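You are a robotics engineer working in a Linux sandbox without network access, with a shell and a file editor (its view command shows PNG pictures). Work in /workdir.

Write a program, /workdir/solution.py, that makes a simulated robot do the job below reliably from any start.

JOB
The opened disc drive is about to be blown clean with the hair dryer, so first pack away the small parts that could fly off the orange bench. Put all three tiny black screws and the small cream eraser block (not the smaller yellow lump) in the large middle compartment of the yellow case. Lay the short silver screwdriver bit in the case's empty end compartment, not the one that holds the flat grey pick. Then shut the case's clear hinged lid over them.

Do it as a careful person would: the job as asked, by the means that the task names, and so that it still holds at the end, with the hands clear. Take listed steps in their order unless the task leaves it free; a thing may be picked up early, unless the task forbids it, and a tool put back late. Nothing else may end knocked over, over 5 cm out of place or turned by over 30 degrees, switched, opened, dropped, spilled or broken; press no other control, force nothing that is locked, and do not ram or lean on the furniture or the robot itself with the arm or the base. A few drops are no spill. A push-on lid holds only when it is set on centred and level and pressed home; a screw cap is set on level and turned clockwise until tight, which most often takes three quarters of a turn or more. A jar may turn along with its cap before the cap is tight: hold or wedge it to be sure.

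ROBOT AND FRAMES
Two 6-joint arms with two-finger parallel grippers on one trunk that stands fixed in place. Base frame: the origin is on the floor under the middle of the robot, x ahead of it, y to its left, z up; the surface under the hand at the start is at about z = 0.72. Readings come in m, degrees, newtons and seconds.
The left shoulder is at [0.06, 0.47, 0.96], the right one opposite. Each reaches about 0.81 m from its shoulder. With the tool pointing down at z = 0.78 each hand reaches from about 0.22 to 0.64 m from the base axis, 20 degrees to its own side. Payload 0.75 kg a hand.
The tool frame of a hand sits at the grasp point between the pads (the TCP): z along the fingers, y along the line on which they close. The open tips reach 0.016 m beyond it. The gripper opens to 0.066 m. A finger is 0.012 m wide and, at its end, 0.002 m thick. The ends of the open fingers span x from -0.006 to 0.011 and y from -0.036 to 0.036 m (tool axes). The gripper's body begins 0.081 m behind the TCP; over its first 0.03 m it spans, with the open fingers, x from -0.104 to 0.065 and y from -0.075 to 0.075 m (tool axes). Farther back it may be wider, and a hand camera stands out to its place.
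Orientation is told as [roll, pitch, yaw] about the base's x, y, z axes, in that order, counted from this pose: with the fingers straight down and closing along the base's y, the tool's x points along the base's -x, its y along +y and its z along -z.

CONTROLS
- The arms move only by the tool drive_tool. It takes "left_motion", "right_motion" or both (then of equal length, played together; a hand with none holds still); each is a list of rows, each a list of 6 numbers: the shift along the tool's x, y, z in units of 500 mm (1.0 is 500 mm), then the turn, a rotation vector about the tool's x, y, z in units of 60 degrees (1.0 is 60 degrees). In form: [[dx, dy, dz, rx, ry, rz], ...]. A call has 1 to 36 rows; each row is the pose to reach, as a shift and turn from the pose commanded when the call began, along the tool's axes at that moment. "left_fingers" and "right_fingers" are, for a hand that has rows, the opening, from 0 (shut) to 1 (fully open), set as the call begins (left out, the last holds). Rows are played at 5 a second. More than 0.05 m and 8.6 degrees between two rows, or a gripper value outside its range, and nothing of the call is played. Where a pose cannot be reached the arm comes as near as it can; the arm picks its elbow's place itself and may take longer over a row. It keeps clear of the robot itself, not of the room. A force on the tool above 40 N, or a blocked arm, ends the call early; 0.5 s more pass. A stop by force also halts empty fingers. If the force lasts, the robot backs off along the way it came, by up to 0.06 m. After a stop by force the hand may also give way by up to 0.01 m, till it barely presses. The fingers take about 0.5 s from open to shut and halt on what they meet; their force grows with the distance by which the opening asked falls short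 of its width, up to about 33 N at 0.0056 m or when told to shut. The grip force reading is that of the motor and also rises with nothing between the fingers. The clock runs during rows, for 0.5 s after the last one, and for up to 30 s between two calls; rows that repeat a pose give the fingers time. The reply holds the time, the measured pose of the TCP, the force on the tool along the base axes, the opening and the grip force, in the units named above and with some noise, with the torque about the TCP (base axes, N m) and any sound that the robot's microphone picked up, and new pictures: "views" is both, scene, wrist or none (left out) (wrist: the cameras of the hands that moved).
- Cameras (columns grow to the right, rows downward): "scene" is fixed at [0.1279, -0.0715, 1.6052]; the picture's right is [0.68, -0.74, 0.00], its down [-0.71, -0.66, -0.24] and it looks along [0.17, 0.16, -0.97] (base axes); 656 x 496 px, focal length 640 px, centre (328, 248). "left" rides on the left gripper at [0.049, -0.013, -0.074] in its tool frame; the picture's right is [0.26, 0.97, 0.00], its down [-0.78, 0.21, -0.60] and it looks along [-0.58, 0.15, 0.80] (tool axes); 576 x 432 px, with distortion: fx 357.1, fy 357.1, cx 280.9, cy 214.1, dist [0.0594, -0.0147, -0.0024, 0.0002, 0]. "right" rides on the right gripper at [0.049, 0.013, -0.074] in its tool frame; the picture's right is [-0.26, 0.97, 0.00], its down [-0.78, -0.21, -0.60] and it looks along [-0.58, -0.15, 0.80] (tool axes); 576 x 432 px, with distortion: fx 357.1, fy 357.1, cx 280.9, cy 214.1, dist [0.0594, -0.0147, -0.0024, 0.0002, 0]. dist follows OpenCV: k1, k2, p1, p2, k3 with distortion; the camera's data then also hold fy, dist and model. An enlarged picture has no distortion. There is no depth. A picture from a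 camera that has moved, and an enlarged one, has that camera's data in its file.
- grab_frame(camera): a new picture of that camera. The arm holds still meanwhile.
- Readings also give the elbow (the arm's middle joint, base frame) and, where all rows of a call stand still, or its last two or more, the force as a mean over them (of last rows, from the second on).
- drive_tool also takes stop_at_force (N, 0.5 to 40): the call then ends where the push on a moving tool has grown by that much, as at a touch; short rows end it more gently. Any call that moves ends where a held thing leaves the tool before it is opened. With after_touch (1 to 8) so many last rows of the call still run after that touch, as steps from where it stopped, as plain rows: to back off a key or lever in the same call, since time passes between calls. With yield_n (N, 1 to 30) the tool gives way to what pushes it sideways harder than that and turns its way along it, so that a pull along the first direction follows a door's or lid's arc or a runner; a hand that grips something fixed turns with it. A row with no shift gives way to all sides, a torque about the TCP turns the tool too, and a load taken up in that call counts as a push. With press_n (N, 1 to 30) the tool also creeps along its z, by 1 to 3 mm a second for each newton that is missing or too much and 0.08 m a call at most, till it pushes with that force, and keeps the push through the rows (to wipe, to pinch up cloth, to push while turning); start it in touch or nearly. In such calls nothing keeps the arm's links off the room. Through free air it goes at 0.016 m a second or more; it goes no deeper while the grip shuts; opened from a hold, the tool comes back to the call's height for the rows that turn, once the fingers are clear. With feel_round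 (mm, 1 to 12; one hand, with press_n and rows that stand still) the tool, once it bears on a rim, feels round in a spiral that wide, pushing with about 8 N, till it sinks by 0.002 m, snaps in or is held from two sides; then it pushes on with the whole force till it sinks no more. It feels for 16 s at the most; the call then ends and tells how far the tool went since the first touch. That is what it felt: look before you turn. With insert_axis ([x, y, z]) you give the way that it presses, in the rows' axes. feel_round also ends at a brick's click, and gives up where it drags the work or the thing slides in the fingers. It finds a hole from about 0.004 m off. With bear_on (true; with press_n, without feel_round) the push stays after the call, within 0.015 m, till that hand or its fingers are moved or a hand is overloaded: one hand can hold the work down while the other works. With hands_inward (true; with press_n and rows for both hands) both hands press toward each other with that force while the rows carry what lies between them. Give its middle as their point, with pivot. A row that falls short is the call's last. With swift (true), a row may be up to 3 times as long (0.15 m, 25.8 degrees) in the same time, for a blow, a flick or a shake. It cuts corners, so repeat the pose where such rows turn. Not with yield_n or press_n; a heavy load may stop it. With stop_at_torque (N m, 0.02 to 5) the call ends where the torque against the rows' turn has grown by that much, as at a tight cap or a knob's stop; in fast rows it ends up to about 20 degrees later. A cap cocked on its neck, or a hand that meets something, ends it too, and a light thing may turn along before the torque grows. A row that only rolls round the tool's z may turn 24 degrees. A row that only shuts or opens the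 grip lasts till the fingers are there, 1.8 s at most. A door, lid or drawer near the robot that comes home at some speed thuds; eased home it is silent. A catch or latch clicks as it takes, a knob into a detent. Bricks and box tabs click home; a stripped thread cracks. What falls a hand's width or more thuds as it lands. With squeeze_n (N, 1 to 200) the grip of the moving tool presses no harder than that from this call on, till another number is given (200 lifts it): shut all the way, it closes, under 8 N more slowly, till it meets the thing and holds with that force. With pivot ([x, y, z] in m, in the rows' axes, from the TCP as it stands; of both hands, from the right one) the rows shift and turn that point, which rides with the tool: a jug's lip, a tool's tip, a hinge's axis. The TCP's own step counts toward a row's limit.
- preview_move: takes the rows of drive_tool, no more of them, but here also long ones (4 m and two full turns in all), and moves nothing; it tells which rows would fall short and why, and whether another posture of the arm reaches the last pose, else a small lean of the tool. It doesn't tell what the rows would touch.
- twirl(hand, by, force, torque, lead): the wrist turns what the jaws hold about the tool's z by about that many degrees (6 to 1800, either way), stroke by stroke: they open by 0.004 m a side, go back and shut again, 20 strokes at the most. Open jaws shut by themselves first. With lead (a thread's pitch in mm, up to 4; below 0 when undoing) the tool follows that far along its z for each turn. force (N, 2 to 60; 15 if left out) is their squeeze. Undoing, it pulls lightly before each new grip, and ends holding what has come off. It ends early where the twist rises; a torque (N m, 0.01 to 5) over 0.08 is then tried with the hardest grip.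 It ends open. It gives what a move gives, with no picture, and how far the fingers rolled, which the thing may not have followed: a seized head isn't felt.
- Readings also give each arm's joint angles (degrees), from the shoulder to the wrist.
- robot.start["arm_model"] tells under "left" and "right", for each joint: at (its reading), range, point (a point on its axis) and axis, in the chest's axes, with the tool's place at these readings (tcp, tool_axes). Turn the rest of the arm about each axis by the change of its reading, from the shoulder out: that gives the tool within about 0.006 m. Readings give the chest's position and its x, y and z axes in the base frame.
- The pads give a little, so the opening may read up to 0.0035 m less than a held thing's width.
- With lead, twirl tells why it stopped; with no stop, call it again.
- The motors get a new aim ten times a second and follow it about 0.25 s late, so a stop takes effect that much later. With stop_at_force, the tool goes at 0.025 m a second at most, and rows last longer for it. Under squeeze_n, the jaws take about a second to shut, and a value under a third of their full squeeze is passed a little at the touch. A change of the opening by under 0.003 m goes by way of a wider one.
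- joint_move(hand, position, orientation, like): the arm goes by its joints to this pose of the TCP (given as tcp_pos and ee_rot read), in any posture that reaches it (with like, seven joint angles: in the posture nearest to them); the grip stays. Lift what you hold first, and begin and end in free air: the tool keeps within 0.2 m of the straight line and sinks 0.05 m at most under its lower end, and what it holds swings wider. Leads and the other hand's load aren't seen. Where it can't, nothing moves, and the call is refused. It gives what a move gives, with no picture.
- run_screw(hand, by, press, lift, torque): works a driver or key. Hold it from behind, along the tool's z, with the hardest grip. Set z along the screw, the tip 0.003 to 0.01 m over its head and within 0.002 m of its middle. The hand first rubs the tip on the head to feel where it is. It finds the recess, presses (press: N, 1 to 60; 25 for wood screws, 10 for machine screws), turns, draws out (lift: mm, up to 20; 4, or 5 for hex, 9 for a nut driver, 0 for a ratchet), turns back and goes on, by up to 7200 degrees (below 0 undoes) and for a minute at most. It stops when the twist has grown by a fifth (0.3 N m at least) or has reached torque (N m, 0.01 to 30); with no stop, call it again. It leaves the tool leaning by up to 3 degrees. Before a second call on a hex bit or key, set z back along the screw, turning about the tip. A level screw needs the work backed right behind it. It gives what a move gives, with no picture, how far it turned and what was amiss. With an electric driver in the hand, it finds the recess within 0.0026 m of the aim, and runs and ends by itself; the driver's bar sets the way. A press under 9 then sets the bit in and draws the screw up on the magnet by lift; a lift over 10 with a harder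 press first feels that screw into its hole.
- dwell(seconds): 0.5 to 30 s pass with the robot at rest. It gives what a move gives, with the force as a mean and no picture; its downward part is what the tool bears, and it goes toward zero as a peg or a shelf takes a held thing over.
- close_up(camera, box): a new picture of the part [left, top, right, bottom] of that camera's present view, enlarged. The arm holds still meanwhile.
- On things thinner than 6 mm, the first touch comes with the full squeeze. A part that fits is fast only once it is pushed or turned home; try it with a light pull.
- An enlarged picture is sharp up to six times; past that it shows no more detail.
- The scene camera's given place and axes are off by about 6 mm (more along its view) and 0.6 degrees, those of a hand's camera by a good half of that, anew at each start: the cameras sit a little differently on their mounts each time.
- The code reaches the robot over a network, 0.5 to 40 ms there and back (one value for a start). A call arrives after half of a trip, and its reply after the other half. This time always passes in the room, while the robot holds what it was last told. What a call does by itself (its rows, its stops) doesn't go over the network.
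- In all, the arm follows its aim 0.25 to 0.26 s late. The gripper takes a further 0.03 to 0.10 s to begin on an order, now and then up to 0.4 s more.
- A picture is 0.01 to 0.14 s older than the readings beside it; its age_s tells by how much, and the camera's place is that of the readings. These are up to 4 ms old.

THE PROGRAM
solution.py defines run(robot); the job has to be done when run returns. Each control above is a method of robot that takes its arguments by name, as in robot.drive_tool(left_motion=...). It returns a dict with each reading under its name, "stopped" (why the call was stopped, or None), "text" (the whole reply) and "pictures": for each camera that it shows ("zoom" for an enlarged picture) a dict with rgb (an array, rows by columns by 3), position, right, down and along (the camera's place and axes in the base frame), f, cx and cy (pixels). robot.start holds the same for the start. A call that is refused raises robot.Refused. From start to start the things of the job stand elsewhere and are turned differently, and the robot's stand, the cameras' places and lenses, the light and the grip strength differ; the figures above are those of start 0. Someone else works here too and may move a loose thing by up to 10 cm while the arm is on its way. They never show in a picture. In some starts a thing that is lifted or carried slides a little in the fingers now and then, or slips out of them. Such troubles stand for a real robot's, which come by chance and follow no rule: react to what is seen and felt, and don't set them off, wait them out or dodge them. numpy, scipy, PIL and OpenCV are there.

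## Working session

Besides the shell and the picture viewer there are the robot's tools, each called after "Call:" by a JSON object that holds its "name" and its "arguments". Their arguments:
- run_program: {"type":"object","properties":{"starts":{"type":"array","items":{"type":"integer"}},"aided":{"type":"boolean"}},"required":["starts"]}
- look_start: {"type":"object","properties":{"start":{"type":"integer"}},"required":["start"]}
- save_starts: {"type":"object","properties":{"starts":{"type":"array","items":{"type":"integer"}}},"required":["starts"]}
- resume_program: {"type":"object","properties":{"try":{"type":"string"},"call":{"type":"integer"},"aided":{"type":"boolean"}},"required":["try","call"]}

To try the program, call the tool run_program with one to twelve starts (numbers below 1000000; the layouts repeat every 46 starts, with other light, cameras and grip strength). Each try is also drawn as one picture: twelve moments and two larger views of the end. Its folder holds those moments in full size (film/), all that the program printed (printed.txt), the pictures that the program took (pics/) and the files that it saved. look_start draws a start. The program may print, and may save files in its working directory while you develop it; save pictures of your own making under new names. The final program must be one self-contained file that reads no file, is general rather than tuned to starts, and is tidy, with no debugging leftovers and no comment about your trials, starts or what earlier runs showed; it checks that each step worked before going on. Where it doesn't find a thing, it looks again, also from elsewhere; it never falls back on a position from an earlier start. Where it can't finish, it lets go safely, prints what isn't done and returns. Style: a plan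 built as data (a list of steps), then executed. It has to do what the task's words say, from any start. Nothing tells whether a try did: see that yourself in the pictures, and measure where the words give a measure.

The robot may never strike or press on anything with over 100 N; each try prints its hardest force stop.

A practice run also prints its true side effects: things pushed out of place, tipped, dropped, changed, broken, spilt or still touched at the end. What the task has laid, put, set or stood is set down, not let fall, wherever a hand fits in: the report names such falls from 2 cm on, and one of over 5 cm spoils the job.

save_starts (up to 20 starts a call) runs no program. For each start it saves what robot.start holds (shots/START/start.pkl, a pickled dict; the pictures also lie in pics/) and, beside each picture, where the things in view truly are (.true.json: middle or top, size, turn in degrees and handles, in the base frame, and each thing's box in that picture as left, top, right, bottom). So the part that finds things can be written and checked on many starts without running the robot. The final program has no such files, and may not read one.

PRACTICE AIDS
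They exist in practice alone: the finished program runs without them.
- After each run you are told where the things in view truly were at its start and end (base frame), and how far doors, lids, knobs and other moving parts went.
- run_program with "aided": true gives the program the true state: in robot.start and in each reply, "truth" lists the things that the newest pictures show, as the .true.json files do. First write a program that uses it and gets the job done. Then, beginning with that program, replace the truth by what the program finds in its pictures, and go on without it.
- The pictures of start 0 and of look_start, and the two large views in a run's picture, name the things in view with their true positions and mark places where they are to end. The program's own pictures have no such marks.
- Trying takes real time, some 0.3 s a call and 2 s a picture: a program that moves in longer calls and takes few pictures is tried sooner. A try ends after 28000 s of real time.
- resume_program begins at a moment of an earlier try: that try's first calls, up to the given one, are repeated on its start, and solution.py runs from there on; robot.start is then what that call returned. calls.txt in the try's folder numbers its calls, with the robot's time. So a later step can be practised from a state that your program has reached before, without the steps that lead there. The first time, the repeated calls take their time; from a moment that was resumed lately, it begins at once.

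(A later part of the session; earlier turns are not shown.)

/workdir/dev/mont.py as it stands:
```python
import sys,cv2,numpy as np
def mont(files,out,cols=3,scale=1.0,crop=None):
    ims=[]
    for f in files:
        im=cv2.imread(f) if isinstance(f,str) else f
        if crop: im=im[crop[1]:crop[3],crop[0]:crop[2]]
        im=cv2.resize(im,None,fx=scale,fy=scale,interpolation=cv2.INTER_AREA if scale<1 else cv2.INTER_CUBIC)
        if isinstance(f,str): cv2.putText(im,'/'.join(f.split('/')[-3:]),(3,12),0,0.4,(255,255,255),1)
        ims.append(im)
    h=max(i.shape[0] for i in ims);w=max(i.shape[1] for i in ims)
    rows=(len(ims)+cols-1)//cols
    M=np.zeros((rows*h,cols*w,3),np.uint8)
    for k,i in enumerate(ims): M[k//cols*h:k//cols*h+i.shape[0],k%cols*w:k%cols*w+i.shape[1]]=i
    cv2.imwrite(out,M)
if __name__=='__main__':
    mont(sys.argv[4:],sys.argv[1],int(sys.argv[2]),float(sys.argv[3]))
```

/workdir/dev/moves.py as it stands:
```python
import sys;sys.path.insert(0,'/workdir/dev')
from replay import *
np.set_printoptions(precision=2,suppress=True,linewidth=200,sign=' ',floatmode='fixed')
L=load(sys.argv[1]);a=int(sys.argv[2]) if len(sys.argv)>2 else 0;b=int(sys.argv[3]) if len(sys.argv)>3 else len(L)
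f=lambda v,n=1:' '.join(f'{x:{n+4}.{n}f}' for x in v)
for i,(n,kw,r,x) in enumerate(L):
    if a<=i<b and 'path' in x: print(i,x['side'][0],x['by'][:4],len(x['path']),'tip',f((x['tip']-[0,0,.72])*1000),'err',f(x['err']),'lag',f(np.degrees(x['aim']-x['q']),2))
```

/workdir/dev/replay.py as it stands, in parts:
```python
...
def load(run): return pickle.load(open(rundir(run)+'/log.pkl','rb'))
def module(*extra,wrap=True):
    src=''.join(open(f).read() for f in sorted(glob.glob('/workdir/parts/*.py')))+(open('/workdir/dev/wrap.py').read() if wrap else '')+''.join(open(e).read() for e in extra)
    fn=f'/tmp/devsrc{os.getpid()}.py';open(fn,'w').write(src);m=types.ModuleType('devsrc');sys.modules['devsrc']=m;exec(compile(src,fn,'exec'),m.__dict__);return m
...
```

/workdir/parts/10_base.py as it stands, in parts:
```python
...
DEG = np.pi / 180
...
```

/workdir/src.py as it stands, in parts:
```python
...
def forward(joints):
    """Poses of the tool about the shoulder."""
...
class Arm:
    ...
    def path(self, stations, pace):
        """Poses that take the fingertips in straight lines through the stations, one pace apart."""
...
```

```bash
cd /workdir && python3 dev/moves.py 012_start3 22 66; python3 dev/moves.py 012_start3 128 136; python3 - <<'E'
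import sys;sys.path.insert(0,'dev')
from replay import *
L=load('012_start3')
for i in list(range(23,31))+list(range(78,85)):
    s='left' if i<50 else 'right'
    if L[i][0]!='close_up': print(i,L[i][0],L[i][2]['clock'],L[i][2][s+'_tcp_pos'],L[i][2][s+'_ee_rot'],L[i][2][s+'_joint angles'])
E
```

```text
23 l move 26 tip 485.8  57.6 132.6 err  -1.9   1.2  -2.4 lag   0.10   0.75  -0.52  -0.70  -0.42   0.21
30 l move 3 tip 478.6  80.6 134.5 err   0.8   1.8  -0.5 lag   0.11  -2.49  -1.41  -0.13   0.64  -0.06
32 l move 45 tip 376.4 131.5 138.0 err   3.1  -1.5   3.0 lag  -0.08  -2.47   0.12  -0.05   0.18   0.38
33 l move 6 tip 371.1 134.8  27.9 err  -2.3   1.8  -2.5 lag   0.02  -0.22  -0.31  -0.12  -0.12   0.40
34 l edge 1 tip 373.5 132.1  33.7 err   0.1  -1.0   3.3 lag   0.11  -2.05  -1.19  -0.23  -0.04   0.31
35 l edge 1 tip 373.4 132.6  27.8 err   0.1  -0.4  -2.6 lag   0.09  -0.11  -1.05  -0.10   0.18   0.10
37 l move 3 tip 376.4 131.5  10.3 err   0.9  -1.4  -1.2 lag   0.01  -0.45  -0.65   0.24   0.19  -0.34
38 l edge 1 tip 376.2 132.5  13.3 err   0.7  -0.4   1.9 lag  -0.04  -2.54   0.02   0.20   0.16  -0.38
39 l edge 1 tip 375.3 133.5  11.4 err  -0.3   0.7   0.0 lag  -0.02  -0.12  -0.13   0.15   0.24  -0.29
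40 l move 3 tip 375.8 134.9   3.1 err  -0.7   1.8  -0.3 lag  -0.05  -0.16  -0.79   0.05  -0.24  -0.12
41 l edge 1 tip 378.0 132.6   2.9 err   1.5  -0.4  -0.5 lag  -0.12  -0.39  -0.47  -0.05  -0.28   0.04
42 l edge 1 tip 377.5 133.0   5.7 err   1.0  -0.1   2.3 lag  -0.22  -2.38   0.07  -0.05  -0.18   0.03
43 l edge 1 tip 376.6 132.5   3.2 err   0.1  -0.6  -0.2 lag  -0.20  -0.08  -0.60  -0.01  -0.02  -0.16
44 l edge 1 tip 376.3 132.6   2.5 err  -0.2  -0.5   1.1 lag  -0.16   0.09  -0.66  -0.09  -0.02  -0.15
45 l edge 1 tip 376.4 132.5   2.4 err   0.1  -0.1   1.7 lag  -0.16   0.36  -0.79  -0.09  -0.03  -0.15
46 l edge 1 tip 376.4 132.4   2.4 err   0.0  -0.1   1.8 lag  -0.18   0.70  -1.02  -0.03   0.10  -0.21
50 l move 4 tip 370.2 134.6  31.2 err  -3.6   2.2  -0.8 lag  -0.23  -2.33  -0.19  -0.05   0.24  -0.14
51 l edge 1 tip 371.7 131.8  30.6 err  -2.1  -0.6  -1.4 lag  -0.00  -0.21  -0.79   0.05   0.04  -0.29
53 l move 6 tip 458.9  98.6  30.6 err   1.6   0.6  -1.4 lag   0.12  -0.59  -0.57   0.13   0.10  -0.20
56 l move 2 tip 455.2  96.5  21.9 err  -2.2  -1.3  -0.1 lag   0.26  -0.71   0.38  -0.41  -0.82   0.07
57 l edge 1 tip 458.9  95.4  22.8 err   1.5  -2.5   0.8 lag   0.23  -0.83   0.12  -0.15  -0.64   0.11
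58 l edge 1 tip 458.0  97.7  23.9 err   0.6  -0.2   1.9 lag   0.17  -3.16   0.46  -0.07  -0.30   0.17
59 l edge 1 tip 457.7  97.9  21.9 err   0.3   0.1  -0.1 lag   0.09  -0.35  -0.44   0.14   0.01  -0.06
60 l move 6 tip 459.7 102.4   5.8 err   2.3   4.6  -0.5 lag  -0.12  -0.33  -0.67   0.15  -0.09   0.07
63 l move 6 tip 454.9  96.7  32.7 err  -2.5  -1.1   0.7 lag  -0.05  -3.23  -0.09  -0.24  -0.31   0.09
65 l move 6 tip 454.7  95.2 137.4 err  -0.2  -1.5   2.4 lag   0.04  -2.86  -0.30  -0.15   0.03   0.07
129 r move 3 tip 450.7  89.2  27.3 err   1.7   1.2   5.3 lag   0.23  -0.44  -0.91  -0.31  -0.34   0.34
130 r edge 1 tip 447.0  84.9  17.5 err  -2.0  -3.0  -4.5 lag   0.20  -0.23  -0.73  -0.06   0.29   0.20
131 r edge 1 tip 450.7  91.8  26.6 err   1.6   3.9   4.6 lag   0.19  -0.43  -1.02  -0.30  -0.01   0.28
132 r edge 1 tip 446.7  83.2  14.3 err  -2.3  -4.8  -7.7 lag   0.03  -2.36  -0.55  -0.41   0.08   0.37
133 r edge 1 tip 453.0  92.1  29.6 err   3.9   4.2   7.6 lag  -0.00  -2.43  -0.67   0.02  -0.22   0.14
134 r edge 1 tip 447.6  84.3  17.6 err  -1.4  -3.6  -4.4 lag   0.28  -2.46   0.13  -0.04  -0.36   0.07
135 r edge 1 tip 450.0  90.6  25.9 err   1.0   2.6   3.9 lag   0.23  -0.55  -0.99   0.04  -0.14   0.17
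23 drive_tool 37.7 [0.4728, 0.0619, 0.8631] [-10.7, 28.2, 109.2] [43.8, 33.7, 0.0, 84.3, 4.9, 32.2, 152.2]
25 joint_move 38.9 [0.4725, 0.0624, 0.8591] [-10.5, 27.8, 109.3] [43.8, 34.1, 0.0, 84.2, 4.9, 32.3, 152.2]
26 drive_tool 40.2 [0.4682, 0.0515, 0.8627] [-9.6, 29.8, 110.7] [44.7, 34.1, 0.0, 84.1, 5.9, 30.8, 153.7]
27 drive_tool 41.7 [0.4685, 0.0809, 0.8239] [-9.3, 22.4, 108.9] [42.9, 36.9, 0.0, 84.9, 3.7, 34.2, 150.9]
28 drive_tool 43.3 [0.4666, 0.0468, 0.8627] [-9.3, 29.9, 110.8] [45.1, 34.4, 0.0, 83.4, 5.9, 31.2, 154.2]
29 drive_tool 44.8 [0.466, 0.0826, 0.821] [-9.4, 22.6, 108.6] [42.9, 36.6, 0.0, 86.2, 3.9, 32.9, 150.5]
30 drive_tool 47.6 [0.4676, 0.0847, 0.8663] [-10.0, 22.1, 108.5] [42.9, 32.2, 0.0, 84.2, 2.3, 39.5, 151.8]
78 drive_tool 123.1 [0.5121, 0.0185, 0.8784] [-25.3, 24.7, -177.3] [46.4, 47.7, 0.0, 56.9, 4.2, 40.8, -144.3]
80 joint_move 124.5 [0.5117, 0.018, 0.8738] [-24.9, 24.4, -177.1] [46.4, 48.0, 0.0, 57.0, 4.1, 40.8, -144.3]
81 drive_tool 125.8 [0.5262, 0.0148, 0.8858] [-24.9, 27.6, -176.5] [45.6, 48.0, 0.0, 55.6, 2.7, 40.0, -145.6]
82 drive_tool 127.4 [0.4921, 0.0206, 0.8299] [-22.3, 18.8, -176.7] [47.5, 51.9, 0.0, 56.3, 5.3, 43.3, -142.5]
83 drive_tool 128.9 [0.5238, 0.0158, 0.8731] [-23.9, 26.7, -176.1] [45.9, 49.1, 0.0, 55.3, 2.2, 40.3, -145.1]
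84 drive_tool 130.4 [0.4918, 0.0194, 0.8299] [-22.2, 19.1, -176.6] [47.5, 51.5, 0.0, 57.0, 5.1, 42.8, -142.5]
```

```bash
cd /workdir && python3 -c "import matplotlib; print(matplotlib.__version__)"; cat > dev/plot.py <<'E'
import numpy as np,cv2
COL=[(200,0,0),(0,0,220),(0,150,0),(0,140,220),(160,0,160),(120,120,0),(0,0,0),(128,128,128)]
def plot(series,title='',w=310,h=260,line=False):
    im=np.full((h,w,3),255,np.uint8);P=np.vstack([np.c_[x,y] for x,y in series]);lo,hi=np.nanmin(P,0),np.nanmax(P,0);pad=(hi-lo)*.05+1e-9;lo=lo-pad;hi=hi+pad
    T=lambda x,y:(int(35+(x-lo[0])/(hi[0]-lo[0])*(w-40)),int(h-20-(y-lo[1])/(hi[1]-lo[1])*(h-35)))
    for k in (0,1):
        st=10**np.floor(np.log10((hi[k]-lo[k])/2.5));st*=[1,2,5][int(np.searchsorted([6,12],(hi[k]-lo[k])/st))]
        for t in np.arange(np.ceil(lo[k]/st)*st,hi[k],st):
            a,b=(T(t,lo[1]),T(t,hi[1])) if k==0 else (T(lo[0],t),T(hi[0],t));cv2.line(im,a,b,(225,225,225));cv2.putText(im,f'{round(t,6):g}',(a[0]-8,h-5) if k==0 else (0,a[1]+4),0,.38,(0,0,0))
    for n,(x,y) in enumerate(series):
        pts=[T(a,b) for a,b in zip(x,y) if np.isfinite(a+b)]
        if line: cv2.polylines(im,[np.array(pts)],False,COL[n%8])
        for p in pts: cv2.circle(im,p,1 if line else 2,COL[n%8],-1)
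    cv2.putText(im,title,(40,12),0,.45,(0,0,0));return im
E
python3 - <<'E'
import sys;sys.path.insert(0,'dev')
from replay import *
from plot import plot
from mont import mont
m=module();globals().update({k:v for k,v in m.__dict__.items() if k[0]!='_'})
def jac(q):
    F=forward(q+np.eye(7,6,-1)*1e-5);return np.c_[(F[1:,:3,3]-F[0,:3,3]),Rotation.from_matrix(F[1:,:3,:3]@F[0,:3,:3].T).as_rotvec()]/1e-5
ims=[]
for run,side,a,b in (('011*','right',25,104),('010*','right',25,200),('010*','left',77,200),('012_start3','right',85,300)):
    L=load(run);D=[]
    for e in L[a:b]:
        x=e[3]
        if 'aim' in x and x.get('side',side)==side: D.append(np.r_[(x['aim']-x['q'])/DEG,jac(x['q'])@np.r_[e[2][side+'_force'],e[2][side+'_ft_torque']]])
    D=np.array(D);ims+=[plot([(D[:,j],D[:,6+j])],f'{run} {side} J{j} torque vs lag') for j in range(6)]
mont(ims,'view/a.png',6)
E
```

```text
Traceback (most recent call last):
  File "<string>", line 1, in <module>
    import matplotlib; print(matplotlib.__version__)
    ^^^^^^^^^^^^^^^^^
ModuleNotFoundError: No module named 'matplotlib'
```

View /workdir/view/a.png

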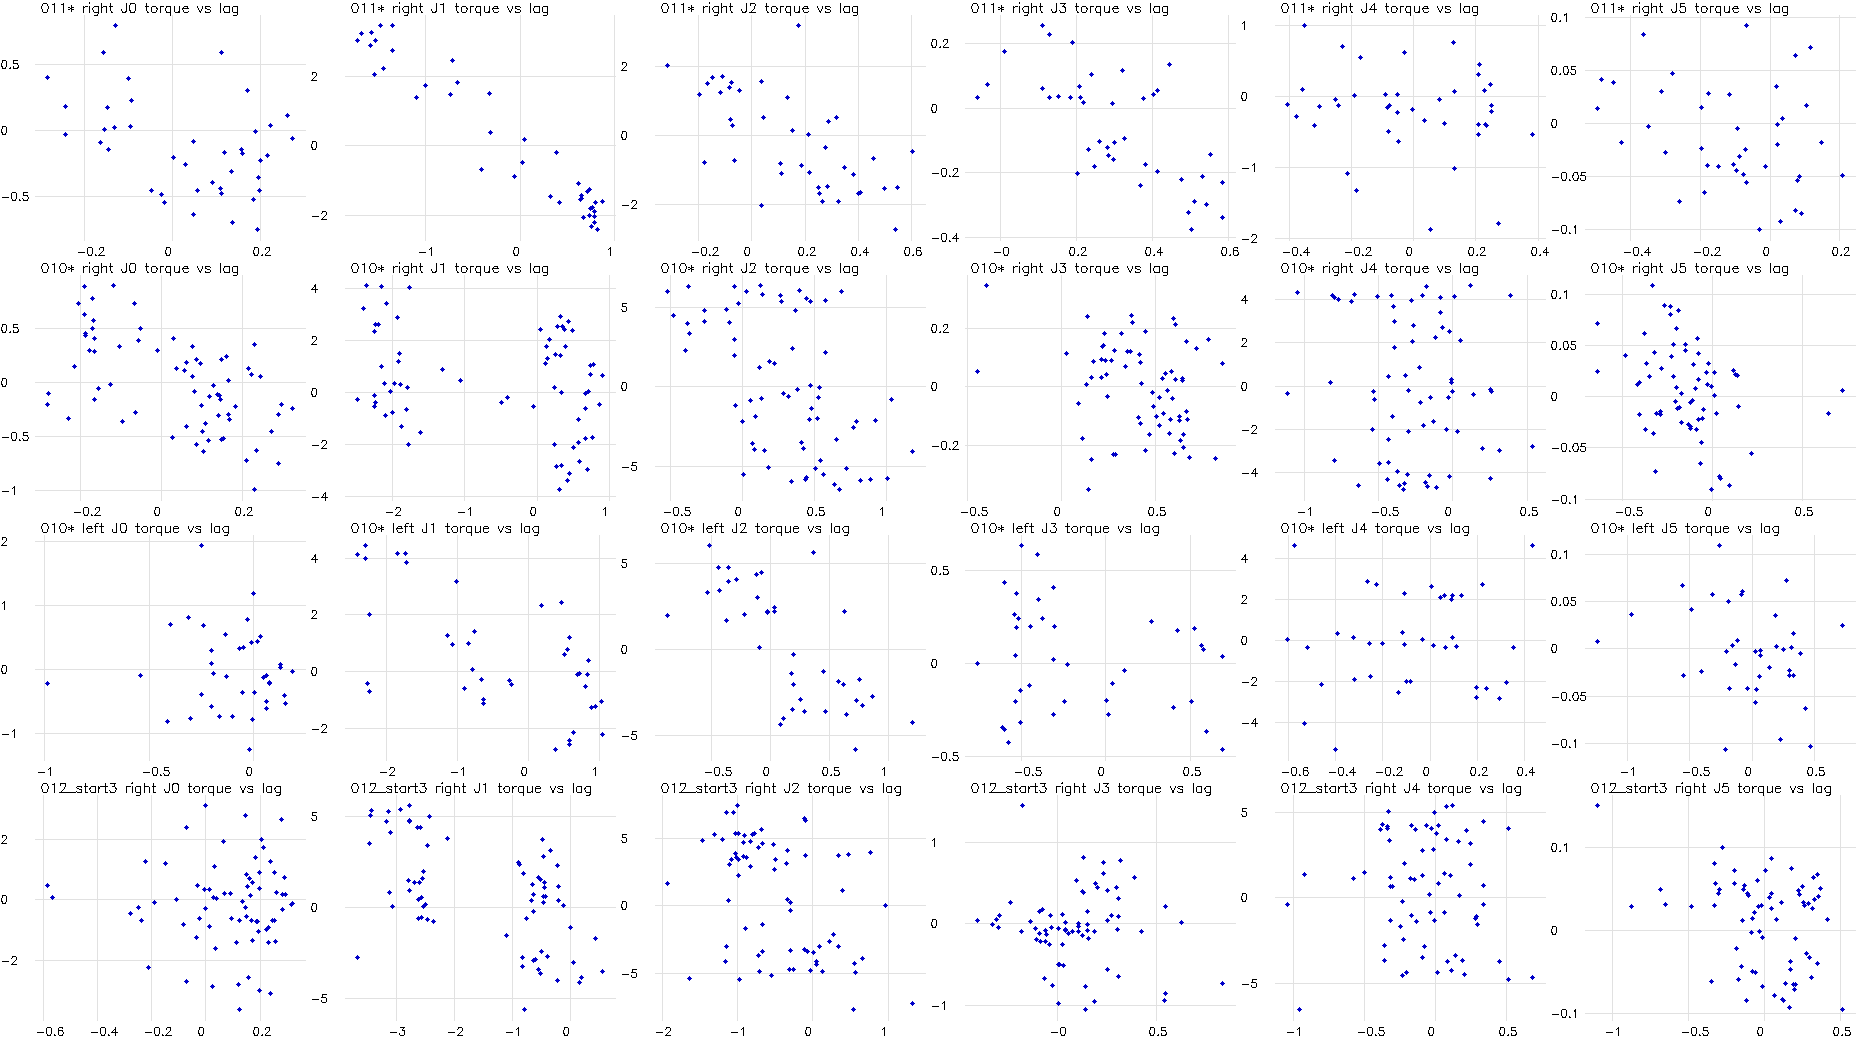

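```bash
cd /workdir && ls && wc -l parts/* dev/*.py && cat dev/build.sh && cat parts/10_base.py parts/20_case.py
```

```text
dev
parts
pics
runs
shots
solution.py
src.py
start0
view
  195 parts/10_base.py
  120 parts/20_case.py
   82 parts/30_parts.py
   72 parts/40_room.py
  219 parts/50_arm.py
  167 parts/60_grips.py
  211 parts/70_job.py
   33 dev/base0.py
   37 dev/e1.py
   35 dev/e2.py
   27 dev/e3.py
   72 dev/fit1.py
   25 dev/fit2.py
   34 dev/fit3.py
   29 dev/fit4.py
   36 dev/fit5.py
   75 dev/k1.py
   42 dev/kin0.py
   11 dev/ls.py
   10 dev/ls2.py
   16 dev/mont.py
    7 dev/moves.py
   14 dev/plot.py
   15 dev/rect.py
   27 dev/replay.py
   22 dev/show.py
    5 dev/sub.py
   28 dev/t_cal.py
   58 dev/wrap.py
    2 dev/x1.py
   39 dev/x2.py
   14 dev/x3.py
 1779 total
cd /workdir; cat parts/*.py > src.py
if [ "$1" = final ]; then cp src.py solution.py; else cat src.py dev/wrap.py $1 > solution.py; fi
"""Pack the screws, the eraser and the bit into the yellow case and shut its lid.

The scene camera maps the bench. Each arm calibrates its joints and its camera
on the rim of the case, and every grasp and release is then aimed with the hand
camera. The steps of the job are listed in PLAN at the end of the file.
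"""
import itertools
from dataclasses import dataclass

import cv2
import numpy as np
from scipy import ndimage
from scipy.optimize import least_squares
from scipy.spatial.transform import Rotation

MM = 0.001
DEG = np.pi / 180
BENCH_Z = 0.72
UP = np.array([0.0, 0.0, 1.0])


class Trouble(Exception):
    """A step did not work."""


# ---------------------------------------------------------------- geometry

def pose(position=(0, 0, 0), rotation=np.eye(3)):
    position = np.asarray(position, float)
    frames = np.zeros(np.broadcast_shapes(position.shape[:-1], rotation.shape[:-2]) + (4, 4))
    frames[..., :3, :3], frames[..., :3, 3], frames[..., 3, 3] = rotation, position, 1
    return frames


def turn(axis, angle):
    """Rotation matrices about the x (0), y (1) or z (2) axis."""
    a, b = (axis + 1) % 3, (axis + 2) % 3
    matrix = np.zeros(np.shape(angle) + (3, 3))
    matrix[..., axis, axis] = 1
    matrix[..., a, a] = matrix[..., b, b] = np.cos(angle)
    matrix[..., b, a], matrix[..., a, b] = np.sin(angle), -np.sin(angle)
    return matrix


def nudge(six):
    """The pose made of a shift and a rotation vector."""
    return pose(six[:3], cv2.Rodrigues(np.asarray(six[3:], float))[0])


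def invert(frame):
    return np.linalg.inv(frame)


def carry(frame, points):
    """Points given in a frame, in the frame's parent."""
    return np.asarray(points) @ frame[:3, :3].T + frame[:3, 3]


def shifted(frame, shift):
    return pose(frame[..., :3, 3] + shift, frame[..., :3, :3])


def on_bench(xy, yaw=0.0):
    return pose([xy[0], xy[1], BENCH_Z], turn(2, yaw))


def yaw_of(frame):
    return np.arctan2(frame[1, 0], frame[0, 0])


def norm(vectors):
    return np.linalg.norm(vectors, axis=-1)


def unit(vectors):
    return vectors / norm(vectors)[..., None]


def wrap(angle, period=2 * np.pi):
    return (angle + period / 2) % period - period / 2


def plane_grid(half_x, half_y, step, z):
    """Points of a level plane; columns run along x and rows along y."""
    x, y = np.meshgrid(*(np.arange(-round(h / step), round(h / step) + 1) * step for h in (half_x, half_y)))
    return np.stack([x, y, np.full_like(x, z)], axis=-1)


# ---------------------------------------------------------------- the hand's shape (tool frame)

FULL_GAP = 66 * MM
TIP = np.array([3, 0, 16]) * MM
TIP_CORNER = np.array([8, 0, 16.3]) * MM
# Sections of a finger in mm: z, least x, greatest x, inner and outer face beyond half the gap.
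FINGER_SECTIONS = np.array([[16, -2.5, 8.5, 0, 1.5], [-20, -16, 18, 3, 19], [-35, -22, 24, 5, 25],
                            [-48, -27, 32, 6, 28], [-78, -18, 24, 7, 28]]) * MM
# Corners of the rail, the hand camera, the camera bracket and the wrist.
HAND_BLOCKS = np.array([[[-20, -75, -105], [24, 75, -79]], [[24, -26, -97], [65, 26, -73]],
                        [[-112, -25, -140], [-35, 25, -98]], [[-36, -36, -220], [36, 36, -105]]]) * MM


def finger_points(gap, side):
    heights = TIP[2] - np.array([0, 3, 6, 9, 12, 15, 18, 23, 29, 36, 43, 51, 58, 64, 72, 80, 88]) * MM
    low, high, inner, outer = (np.interp(-heights, -FINGER_SECTIONS[:, 0], FINGER_SECTIONS[:, k])
                               for k in range(1, 5))
    return np.vstack([np.c_[x, side * (gap / 2 + y), heights] for x in (low, high) for y in (inner, outer)])


def block_points(corners, spacing):
    """Points along the edges of a box."""
    axes = [np.linspace(a, b, 2 + int((b - a) / spacing)) for a, b in zip(*corners)]
    points = np.array(list(itertools.product(*axes)))
    return points[((points == corners[0]) | (points == corners[1])).sum(axis=1) >= 2]


BODY_POINTS = np.vstack([block_points(block, 18 * MM) for block in HAND_BLOCKS])


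def tip_of(frames):
    return frames[..., :3, :3] @ TIP + frames[..., :3, 3]


def pose_for_tip(tip, rotation):
    return pose(tip - rotation @ TIP, rotation)


# ---------------------------------------------------------------- pictures

def camera_of(picture):
    axes = np.array([picture["right"], picture["down"], picture["along"]]).T
    return pose(picture["position"], Rotation.from_matrix(axes).as_matrix())


class View:
    """A picture without distortion and the place of its camera."""

    def __init__(self, picture, camera):
        self.rgb = np.asarray(picture["rgb"], np.float32)
        self.focal, self.centre = picture["f"], np.array([picture["cx"], picture["cy"]])
        self.camera = camera
        self.clear = np.ones(self.rgb.shape[:2], np.uint8)

    def project(self, points):
        local = carry(invert(self.camera), points)
        return local[..., :2] / np.maximum(local[..., 2:], MM) * self.focal + self.centre

    def rays(self, pixels):
        """Directions of pixels in the camera's own frame."""
        flat = (np.asarray(pixels, float) - self.centre) / self.focal
        return np.concatenate([flat, np.ones_like(flat[..., :1])], axis=-1)

    def ground(self, pixels, z):
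        return hit_level(self.camera, self.rays(pixels), z)

    def pixel_size(self, point):
        return carry(invert(self.camera), point)[2] / self.focal

    def sample(self, points):
        """Colours at a grid of points, and which of the points are in clear view."""
        pixels = np.clip(self.project(points), -99, 9999).astype(np.float32)
        return (cv2.remap(self.rgb, pixels, None, cv2.INTER_LINEAR, borderMode=cv2.BORDER_REPLICATE),
                cv2.remap(self.clear, pixels, None, cv2.INTER_NEAREST) > 0)

    def hide_fingers(self, tool, gap):
        for side in (1, -1):
            sections = finger_points(gap, side).reshape(4, -1, 3)
            for k in range(sections.shape[1] - 1):
                pixels = self.project(carry(tool, sections[:, k:k + 2].reshape(-1, 3)))
                cv2.fillConvexPoly(self.clear, cv2.convexHull(pixels.astype(np.int32)), 0)


def hit_level(camera, rays, z):
    """Where rays of a camera meet the level plane at height z."""
    directions = rays @ camera[:3, :3].T
    return camera[:3, 3] + directions * (z - camera[2, 3]) / np.minimum(directions[..., 2:], -1e-3)


def zoom_box(view, points, least=0):
    """The part of a whole view that holds the points, in the view's own proportions."""
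    size = np.array(view.rgb.shape[1::-1])
    pixels = np.clip(view.project(points), 0, size)
    low, high = pixels.min(axis=0), pixels.max(axis=0)
    span = size * np.clip(((high - low) / size).max(), max(least, 1 / 6), 1)
    corner = np.clip((low + high - span) / 2, 0, size - span)
    return [int(v) for v in np.r_[corner, corner + span]]


def channels(rgb, blur):
    return cv2.split(cv2.GaussianBlur(rgb, (0, 0), blur))


def is_yellow(red, green, blue):
    return (green - blue > 0.52 * (red - blue)) & (red - blue > 0.5 * red) & (red > 60) & (green < 1.1 * red)


# ---------------------------------------------------------------- the case
# Its frame lies on the bench under its middle: x runs from the empty end to the
# end with the pick, and y from the hinge to the front.

RIM = 18 * MM
FLOOR = 3 * MM
CASE_CORNERS = np.array(list(itertools.product((-67, 67), (-43, 39), (0, 18)))) * MM
# Edges of the rim in mm: the axis across the edge, its place on that axis, the
# side on which the bright rim lies, and its extent.
RIM_EDGES = [(0, -66.7, 1, -34, 35), (0, -57.1, -1, -32, 30), (0, 57.1, 1, -32, 30), (0, 66.7, -1, -34, 35),
             (1, 39.0, -1, -62, 62), (1, 32.9, 1, -54, 54), (1, -34.9, -1, -54, 54),
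             (1, -38.5, 1, -63, -52), (1, -38.5, 1, 50, 62)]


def rim_pieces():
    """Short pieces of the rim's edges: middles, directions toward the bright side, half extents."""
    pieces = []
    for axis, place, side, start, end in RIM_EDGES:
        across, along = np.eye(3)[axis], np.eye(3)[1 - axis]
        cuts = np.linspace(start, end, round((end - start) / 10) + 1)
        pieces += [((across * place + along * (a + b) / 2) * MM + UP * RIM, across * side, along * (b - a) / 2 * MM)
                   for a, b in zip(cuts, cuts[1:])]
    return [np.array(column) for column in zip(*pieces)]


RIM_MIDDLES, RIM_NORMALS, RIM_SPANS = rim_pieces()


def brightness(rgb):
    return np.log(rgb[..., 1] + 12)


def search_rim(view, case, reach, turns, scales):
    """Coarse search round a guess: rays of the rim's pieces where its pattern matches best."""
    half = reach + 90 * MM
    rgb, clear = view.sample(carry(case, plane_grid(half, half, MM, RIM)))
    level = cv2.GaussianBlur(brightness(rgb), (0, 0), 1.2)
    usable = ndimage.binary_erosion(clear, iterations=3)
    slope_y, slope_x = (slope * usable for slope in np.gradient(level))
    middle, span = round(half / MM), round(reach / MM)
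    best_score, best = -np.inf, None
    for angle in turns:
        rotation = turn(2, angle)
        slopes = [np.tanh(8 * (slope_x * rotation[0, k] + slope_y * rotation[1, k])) for k in (0, 1)]
        for scale in scales:
            middles = (RIM_MIDDLES * [scale, scale, 1]) @ rotation.T
            score = np.zeros((2 * span + 1, 2 * span + 1))
            for (column, row), normal in zip(np.rint(middles[:, :2] / MM).astype(int) + middle, RIM_NORMALS):
                axis = int(normal[1] != 0)
                score += normal[axis] * slopes[axis][row - span:row + span + 1, column - span:column + span + 1]
            if score.max() > best_score:
                row, column = np.unravel_index(score.argmax(), score.shape)
                best_score, best = score.max(), middles + np.array([column - span, row - span, 0]) * MM
    return np.arange(len(best)), view.rays(view.project(carry(case, best)))


def trace_rim(view, case, gate):
    """Fine search: the rim's pieces that show within the gate of their expected places, and their rays."""
    offsets = np.arange(-gate - 1.5 * MM, gate + 1.5 * MM, 0.1 * MM)
    points = (RIM_MIDDLES[:, None, None] + RIM_SPANS[:, None, None] * np.linspace(-1, 1, 9)[:, None, None]
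              + RIM_NORMALS[:, None, None] * offsets[:, None])
    rgb, clear = view.sample(carry(case, points.reshape(-1, len(offsets), 3)))
    slopes = ndimage.gaussian_filter1d(brightness(rgb), 3, axis=1, order=1).reshape(points.shape[:3]) * 10
    slopes = np.median(slopes, axis=1)
    peaks = (slopes == ndimage.maximum_filter1d(slopes, 7, axis=1)) & (np.abs(offsets) <= gate)
    scores = np.minimum(slopes, 0.3) * peaks * np.exp(-0.7 * (offsets / gate) ** 2)
    pieces = np.flatnonzero((scores.max(axis=1) > 0.06) & clear.reshape(len(points), -1).all(axis=1))
    found = RIM_MIDDLES + RIM_NORMALS * offsets[scores.argmax(axis=1), None]
    return pieces, view.rays(view.project(carry(case, found[pieces])))


def rim_misses(camera, case, pieces, rays):
    """By how many mm the rays pass their pieces of the rim."""
    hits = hit_level(invert(case) @ camera, rays, RIM)
    return ((hits - RIM_MIDDLES[pieces]) * RIM_NORMALS[pieces]).sum(axis=1) / MM


def robust_fit(misses, start, spread, scale):
    """Parameters that make the misses small and stay within about their spread of zero."""
    def residuals(x):
        raw = misses(x * spread) / scale
        return np.r_[raw / (1 + raw ** 2 / 2) ** 0.4, x]
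    return least_squares(residuals, start / spread, method="lm", max_nfev=30 * len(start)).x * spread


def fit_case(view, guess, spread, reach, turns, scales=(1.0,)):
    return refine_case(view, guess, spread, search_rim(view, guess, reach, turns, scales))


def refine_case(view, guess, spread, seen):
    """The case's pose near a guess, and the pieces of the rim that bear it out."""
    change = np.zeros(6)
    for scale, gate in ((1.0, 2.5 * MM), (0.6, 1.5 * MM), (0.35, MM), (0.3, MM)):
        change = robust_fit(lambda x: rim_misses(view.camera, guess @ nudge(x), *seen), change, spread, scale)
        seen = trace_rim(view, guess @ nudge(change), gate)
    case = guess @ nudge(change)
    return case, seen[0][np.abs(rim_misses(view.camera, case, *seen)) < 0.6]


def spot_case(view):
    """Rough pose of the case from its colour and size; it may be half a turn off."""
    grid = plane_grid(0.3, 0.45, 2 * MM, BENCH_Z + RIM) + [0.45, 0, 0]
    rgb, clear = view.sample(grid)
    mask = (is_yellow(*channels(rgb, 0.6)) & clear).astype(np.uint8)
    mask = cv2.morphologyEx(mask, cv2.MORPH_CLOSE, np.ones((5, 5), np.uint8))
    found = []
    for outline in cv2.findContours(mask, cv2.RETR_EXTERNAL, cv2.CHAIN_APPROX_NONE)[0]:
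        centre, length, width, yaw = bounding_rectangle(grid[outline[:, 0, 1], outline[:, 0, 0]])
        misfit = abs(length - 134 * MM) + abs(width - 82 * MM)
        if misfit < 35 * MM:
            found.append((misfit, on_bench(centre, yaw)))
    return min(found, key=lambda entry: entry[0])[1] if found else None


def bounding_rectangle(points):
    """Middle, length, width and direction of the smallest rectangle round points seen from above."""
    centre, sides, angle = cv2.minAreaRect((points[:, :2] / MM).astype(np.float32))
    return np.array(centre) * MM, max(sides) * MM, min(sides) * MM, (angle + 90 * (sides[0] < sides[1])) * DEG
```

```bash
cd /workdir && cat parts/30_parts.py parts/40_room.py
```

```text
# ---------------------------------------------------------------- the small parts

PART_HEIGHT = 7 * MM


@dataclass(frozen=True)
class Kind:
    name: str
    length: float
    width: float
    squeeze: float


SCREW = Kind("screw", 4.5 * MM, 4.5 * MM, 12)
ERASER = Kind("eraser", 26 * MM, 12 * MM, 12)
BIT = Kind("bit", 40 * MM, 7 * MM, 15)


@dataclass(eq=False)
class Part:
    kind: Kind
    centre: np.ndarray
    yaw: float
    level: float
    doubt: float


class Patch:
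    """The surface at one level, drawn from above out of one or more views."""

    def __init__(self, views, frame, half_x, half_y, step):
        self.level, self.step = frame[2, 3], step
        self.grid = carry(frame, plane_grid(half_x, half_y, step, PART_HEIGHT / 2))
        self.rgb, self.clear = views[0].sample(self.grid)
        for view in views[1:]:
            rgb, clear = view.sample(self.grid)
            self.rgb[clear] = rgb[clear]
            self.clear |= clear
        self.red, self.green, self.blue = channels(self.rgb, 0.35 * MM / step)
        self.redness = (self.red - self.green) / (self.red + self.green + 50)

    def morph(self, image, operation, size):
        cells = round(size / self.step) | 1
        return cv2.morphologyEx(image.astype(np.float32), operation, np.ones((cells, cells), np.uint8))

    def blobs(self, mask):
        """Cells and bounding rectangles of the small blobs of a mask that are wholly in view."""
        labels, _ = ndimage.label(mask | ~self.clear, np.ones((3, 3)))
        for cells in ndimage.value_indices(labels, ignore_value=0).values():
            if 5 * MM ** 2 < len(cells[0]) * self.step ** 2 < 700 * MM ** 2 and self.clear[cells].all():
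                yield cells, *bounding_rectangle(self.grid[cells])

    def part(self, kind, xy, yaw, doubt):
        return Part(kind, np.r_[xy, self.level + PART_HEIGHT / 2], yaw, self.level, doubt)

    def screws(self):
        shade = self.red / np.maximum(self.morph(self.red, cv2.MORPH_CLOSE, 10 * MM), 1)
        pale = self.redness < 0.6 * self.morph(self.redness, cv2.MORPH_CLOSE, 10 * MM)
        for cells, xy, length, width, yaw in self.blobs((shade < 0.55) & pale):
            if length < 14 * MM and 2 * MM < width < 7 * MM:
                yield self.part(SCREW, xy, yaw, shade[cells].min())

    def pale_parts(self):
        pale = self.redness < np.maximum(0.5 * self.morph(self.redness, cv2.MORPH_CLOSE, 25 * MM), 0.08)
        for cells, xy, length, width, yaw in self.blobs(pale):
            if 22 * MM < length < 35 * MM and 10 * MM < width < 22 * MM:
                yield self.part(ERASER, xy, yaw, abs(length / ERASER.length - 1))
            elif 25 * MM < length < 47 * MM and 2 * MM < width < 11 * MM:
                yield self.part(BIT, xy, yaw, abs(length / BIT.length - 1))

    def on_bare_bench(self, part):
        """Whether the orange bench lies nearly all round a part."""
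        angles = np.arange(0, 360, 10) * DEG
        ring = np.c_[np.cos(angles) * (part.kind.length / 2 + 7 * MM), np.sin(angles) * (part.kind.width / 2 + 7 * MM)]
        ring = ring @ turn(2, part.yaw)[:2, :2].T + part.centre[:2]
        column, row = ((ring - self.grid[0, 0, :2]) / self.step).T
        return np.mean(ndimage.map_coordinates(self.redness, [row, column], order=0) > 0.13) > 0.7

    def parts(self):
        return sorted([*self.screws(), *self.pale_parts()], key=lambda part: part.doubt)


# ---------------------------------------------------------------- what the hand must keep clear of

# Walls, dividers and ribs of the case.
CASE_BLOCKS = np.array([[[-66.7, -38.5, 0], [-57.1, 39, 18]], [[57.1, -38.5, 0], [66.7, 39, 18]],
                        [[-66.7, 32.9, 0], [66.7, 39, 18]], [[-66.7, -44, 0], [66.7, -34.9, 18]],
                        [[-36.5, -35, 0], [-34.5, 33, 15]], [[22.5, -35, 0], [24.5, 33, 15]],
                        [[-17, -7, 0], [-8, 28, 6]], [[0, -6, 0], [15.5, 8, 6]]]) * MM
HINGE = np.array([0, -41, 17]) * MM
LID_BLOCK = np.array([[-57, 0, -2], [57, 80, 3]]) * MM
# The plate that carries the robot's arms.
TRUNK_BLOCK = np.array([[-0.3, -0.7, 0.0], [0.18, 0.7, 0.835]])


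def block_distance(points, corners):
    beyond = np.abs(points - corners.mean(axis=0)) - (corners[1] - corners[0]) / 2
    return norm(np.maximum(beyond, 0)) + np.minimum(beyond.max(axis=-1), 0)


def lid_frame(case, angle):
    return case @ pose(HINGE, turn(0, angle))


class Room:
    """The case, its lid and a map of all else on the bench: narrow things count as low, broad ones as tall."""

    def __init__(self, case, lid_angle, patch, view):
        self.case, self.lid_angle = case, lid_angle
        self.origin, self.step = patch.grid[0, 0, :2], patch.step
        self.low = patch.morph((patch.redness < 0.12) & patch.clear, cv2.MORPH_OPEN, 1.5 * MM).astype(np.uint8)
        for outline in (carry(case, CASE_CORNERS), carry(lid_frame(case, lid_angle), block_points(LID_BLOCK, 1))):
            self.erase(view.ground(view.project(outline), BENCH_Z))
        self.tall = patch.morph(self.low, cv2.MORPH_OPEN, 22 * MM).astype(np.uint8)
        self.measure()

    def cells(self, points):
        return np.rint((points[..., :2] - self.origin) / self.step).astype(np.int32)

    def erase(self, points):
        hull = cv2.convexHull(self.cells(points))
        cv2.fillConvexPoly(self.low, hull, 0)
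        cv2.polylines(self.low, [hull], True, 0, round(7 * MM / self.step))

    def measure(self):
        self.layers = [(height, (cv2.distanceTransform(1 - mask, cv2.DIST_L2, 3)
                                 - cv2.distanceTransform(mask, cv2.DIST_L2, 3)) * self.step)
                       for height, mask in ((9 * MM, self.low), (55 * MM, self.tall))]

    def take_out(self, part):
        corners = np.array(list(itertools.product((-0.5, 0.5), (-0.5, 0.5), (0,))))
        self.erase(carry(on_bench(part.centre, part.yaw), corners * [part.kind.length, part.kind.width, 0]))
        self.measure()

    def clearance(self, frames, gap, mind_lid=True):
        """The free space round the hand in each of its poses."""
        shape = np.vstack([finger_points(gap, 1), finger_points(gap, -1), BODY_POINTS])
        points = shape @ np.swapaxes(frames[..., :3, :3], -1, -2) + frames[..., None, :3, 3]
        free = np.where(shape[:, 2] < -10 * MM, points[..., 2] - BENCH_Z - 5 * MM, 1.0)
        near = points[..., 2] < TRUNK_BLOCK[1, 2] + 30 * MM
        points = points[near]
        spaces = [free[near], block_distance(points, TRUNK_BLOCK) - 12 * MM]
        in_case = carry(invert(self.case), points)
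        spaces += [block_distance(in_case, block) for block in CASE_BLOCKS]
        if mind_lid:
            in_lid = carry(invert(lid_frame(self.case, self.lid_angle)), points)
            spaces.append(block_distance(in_lid, LID_BLOCK) - 2 * MM)
        column, row = np.clip(self.cells(points), 0, np.array(self.low.shape[::-1]) - 1).T
        spaces += [np.maximum(distance[row, column], points[:, 2] - BENCH_Z - height) + MM
                   for height, distance in self.layers]
        free[near] = np.min(spaces, axis=0)
        return free.min(axis=-1)
```

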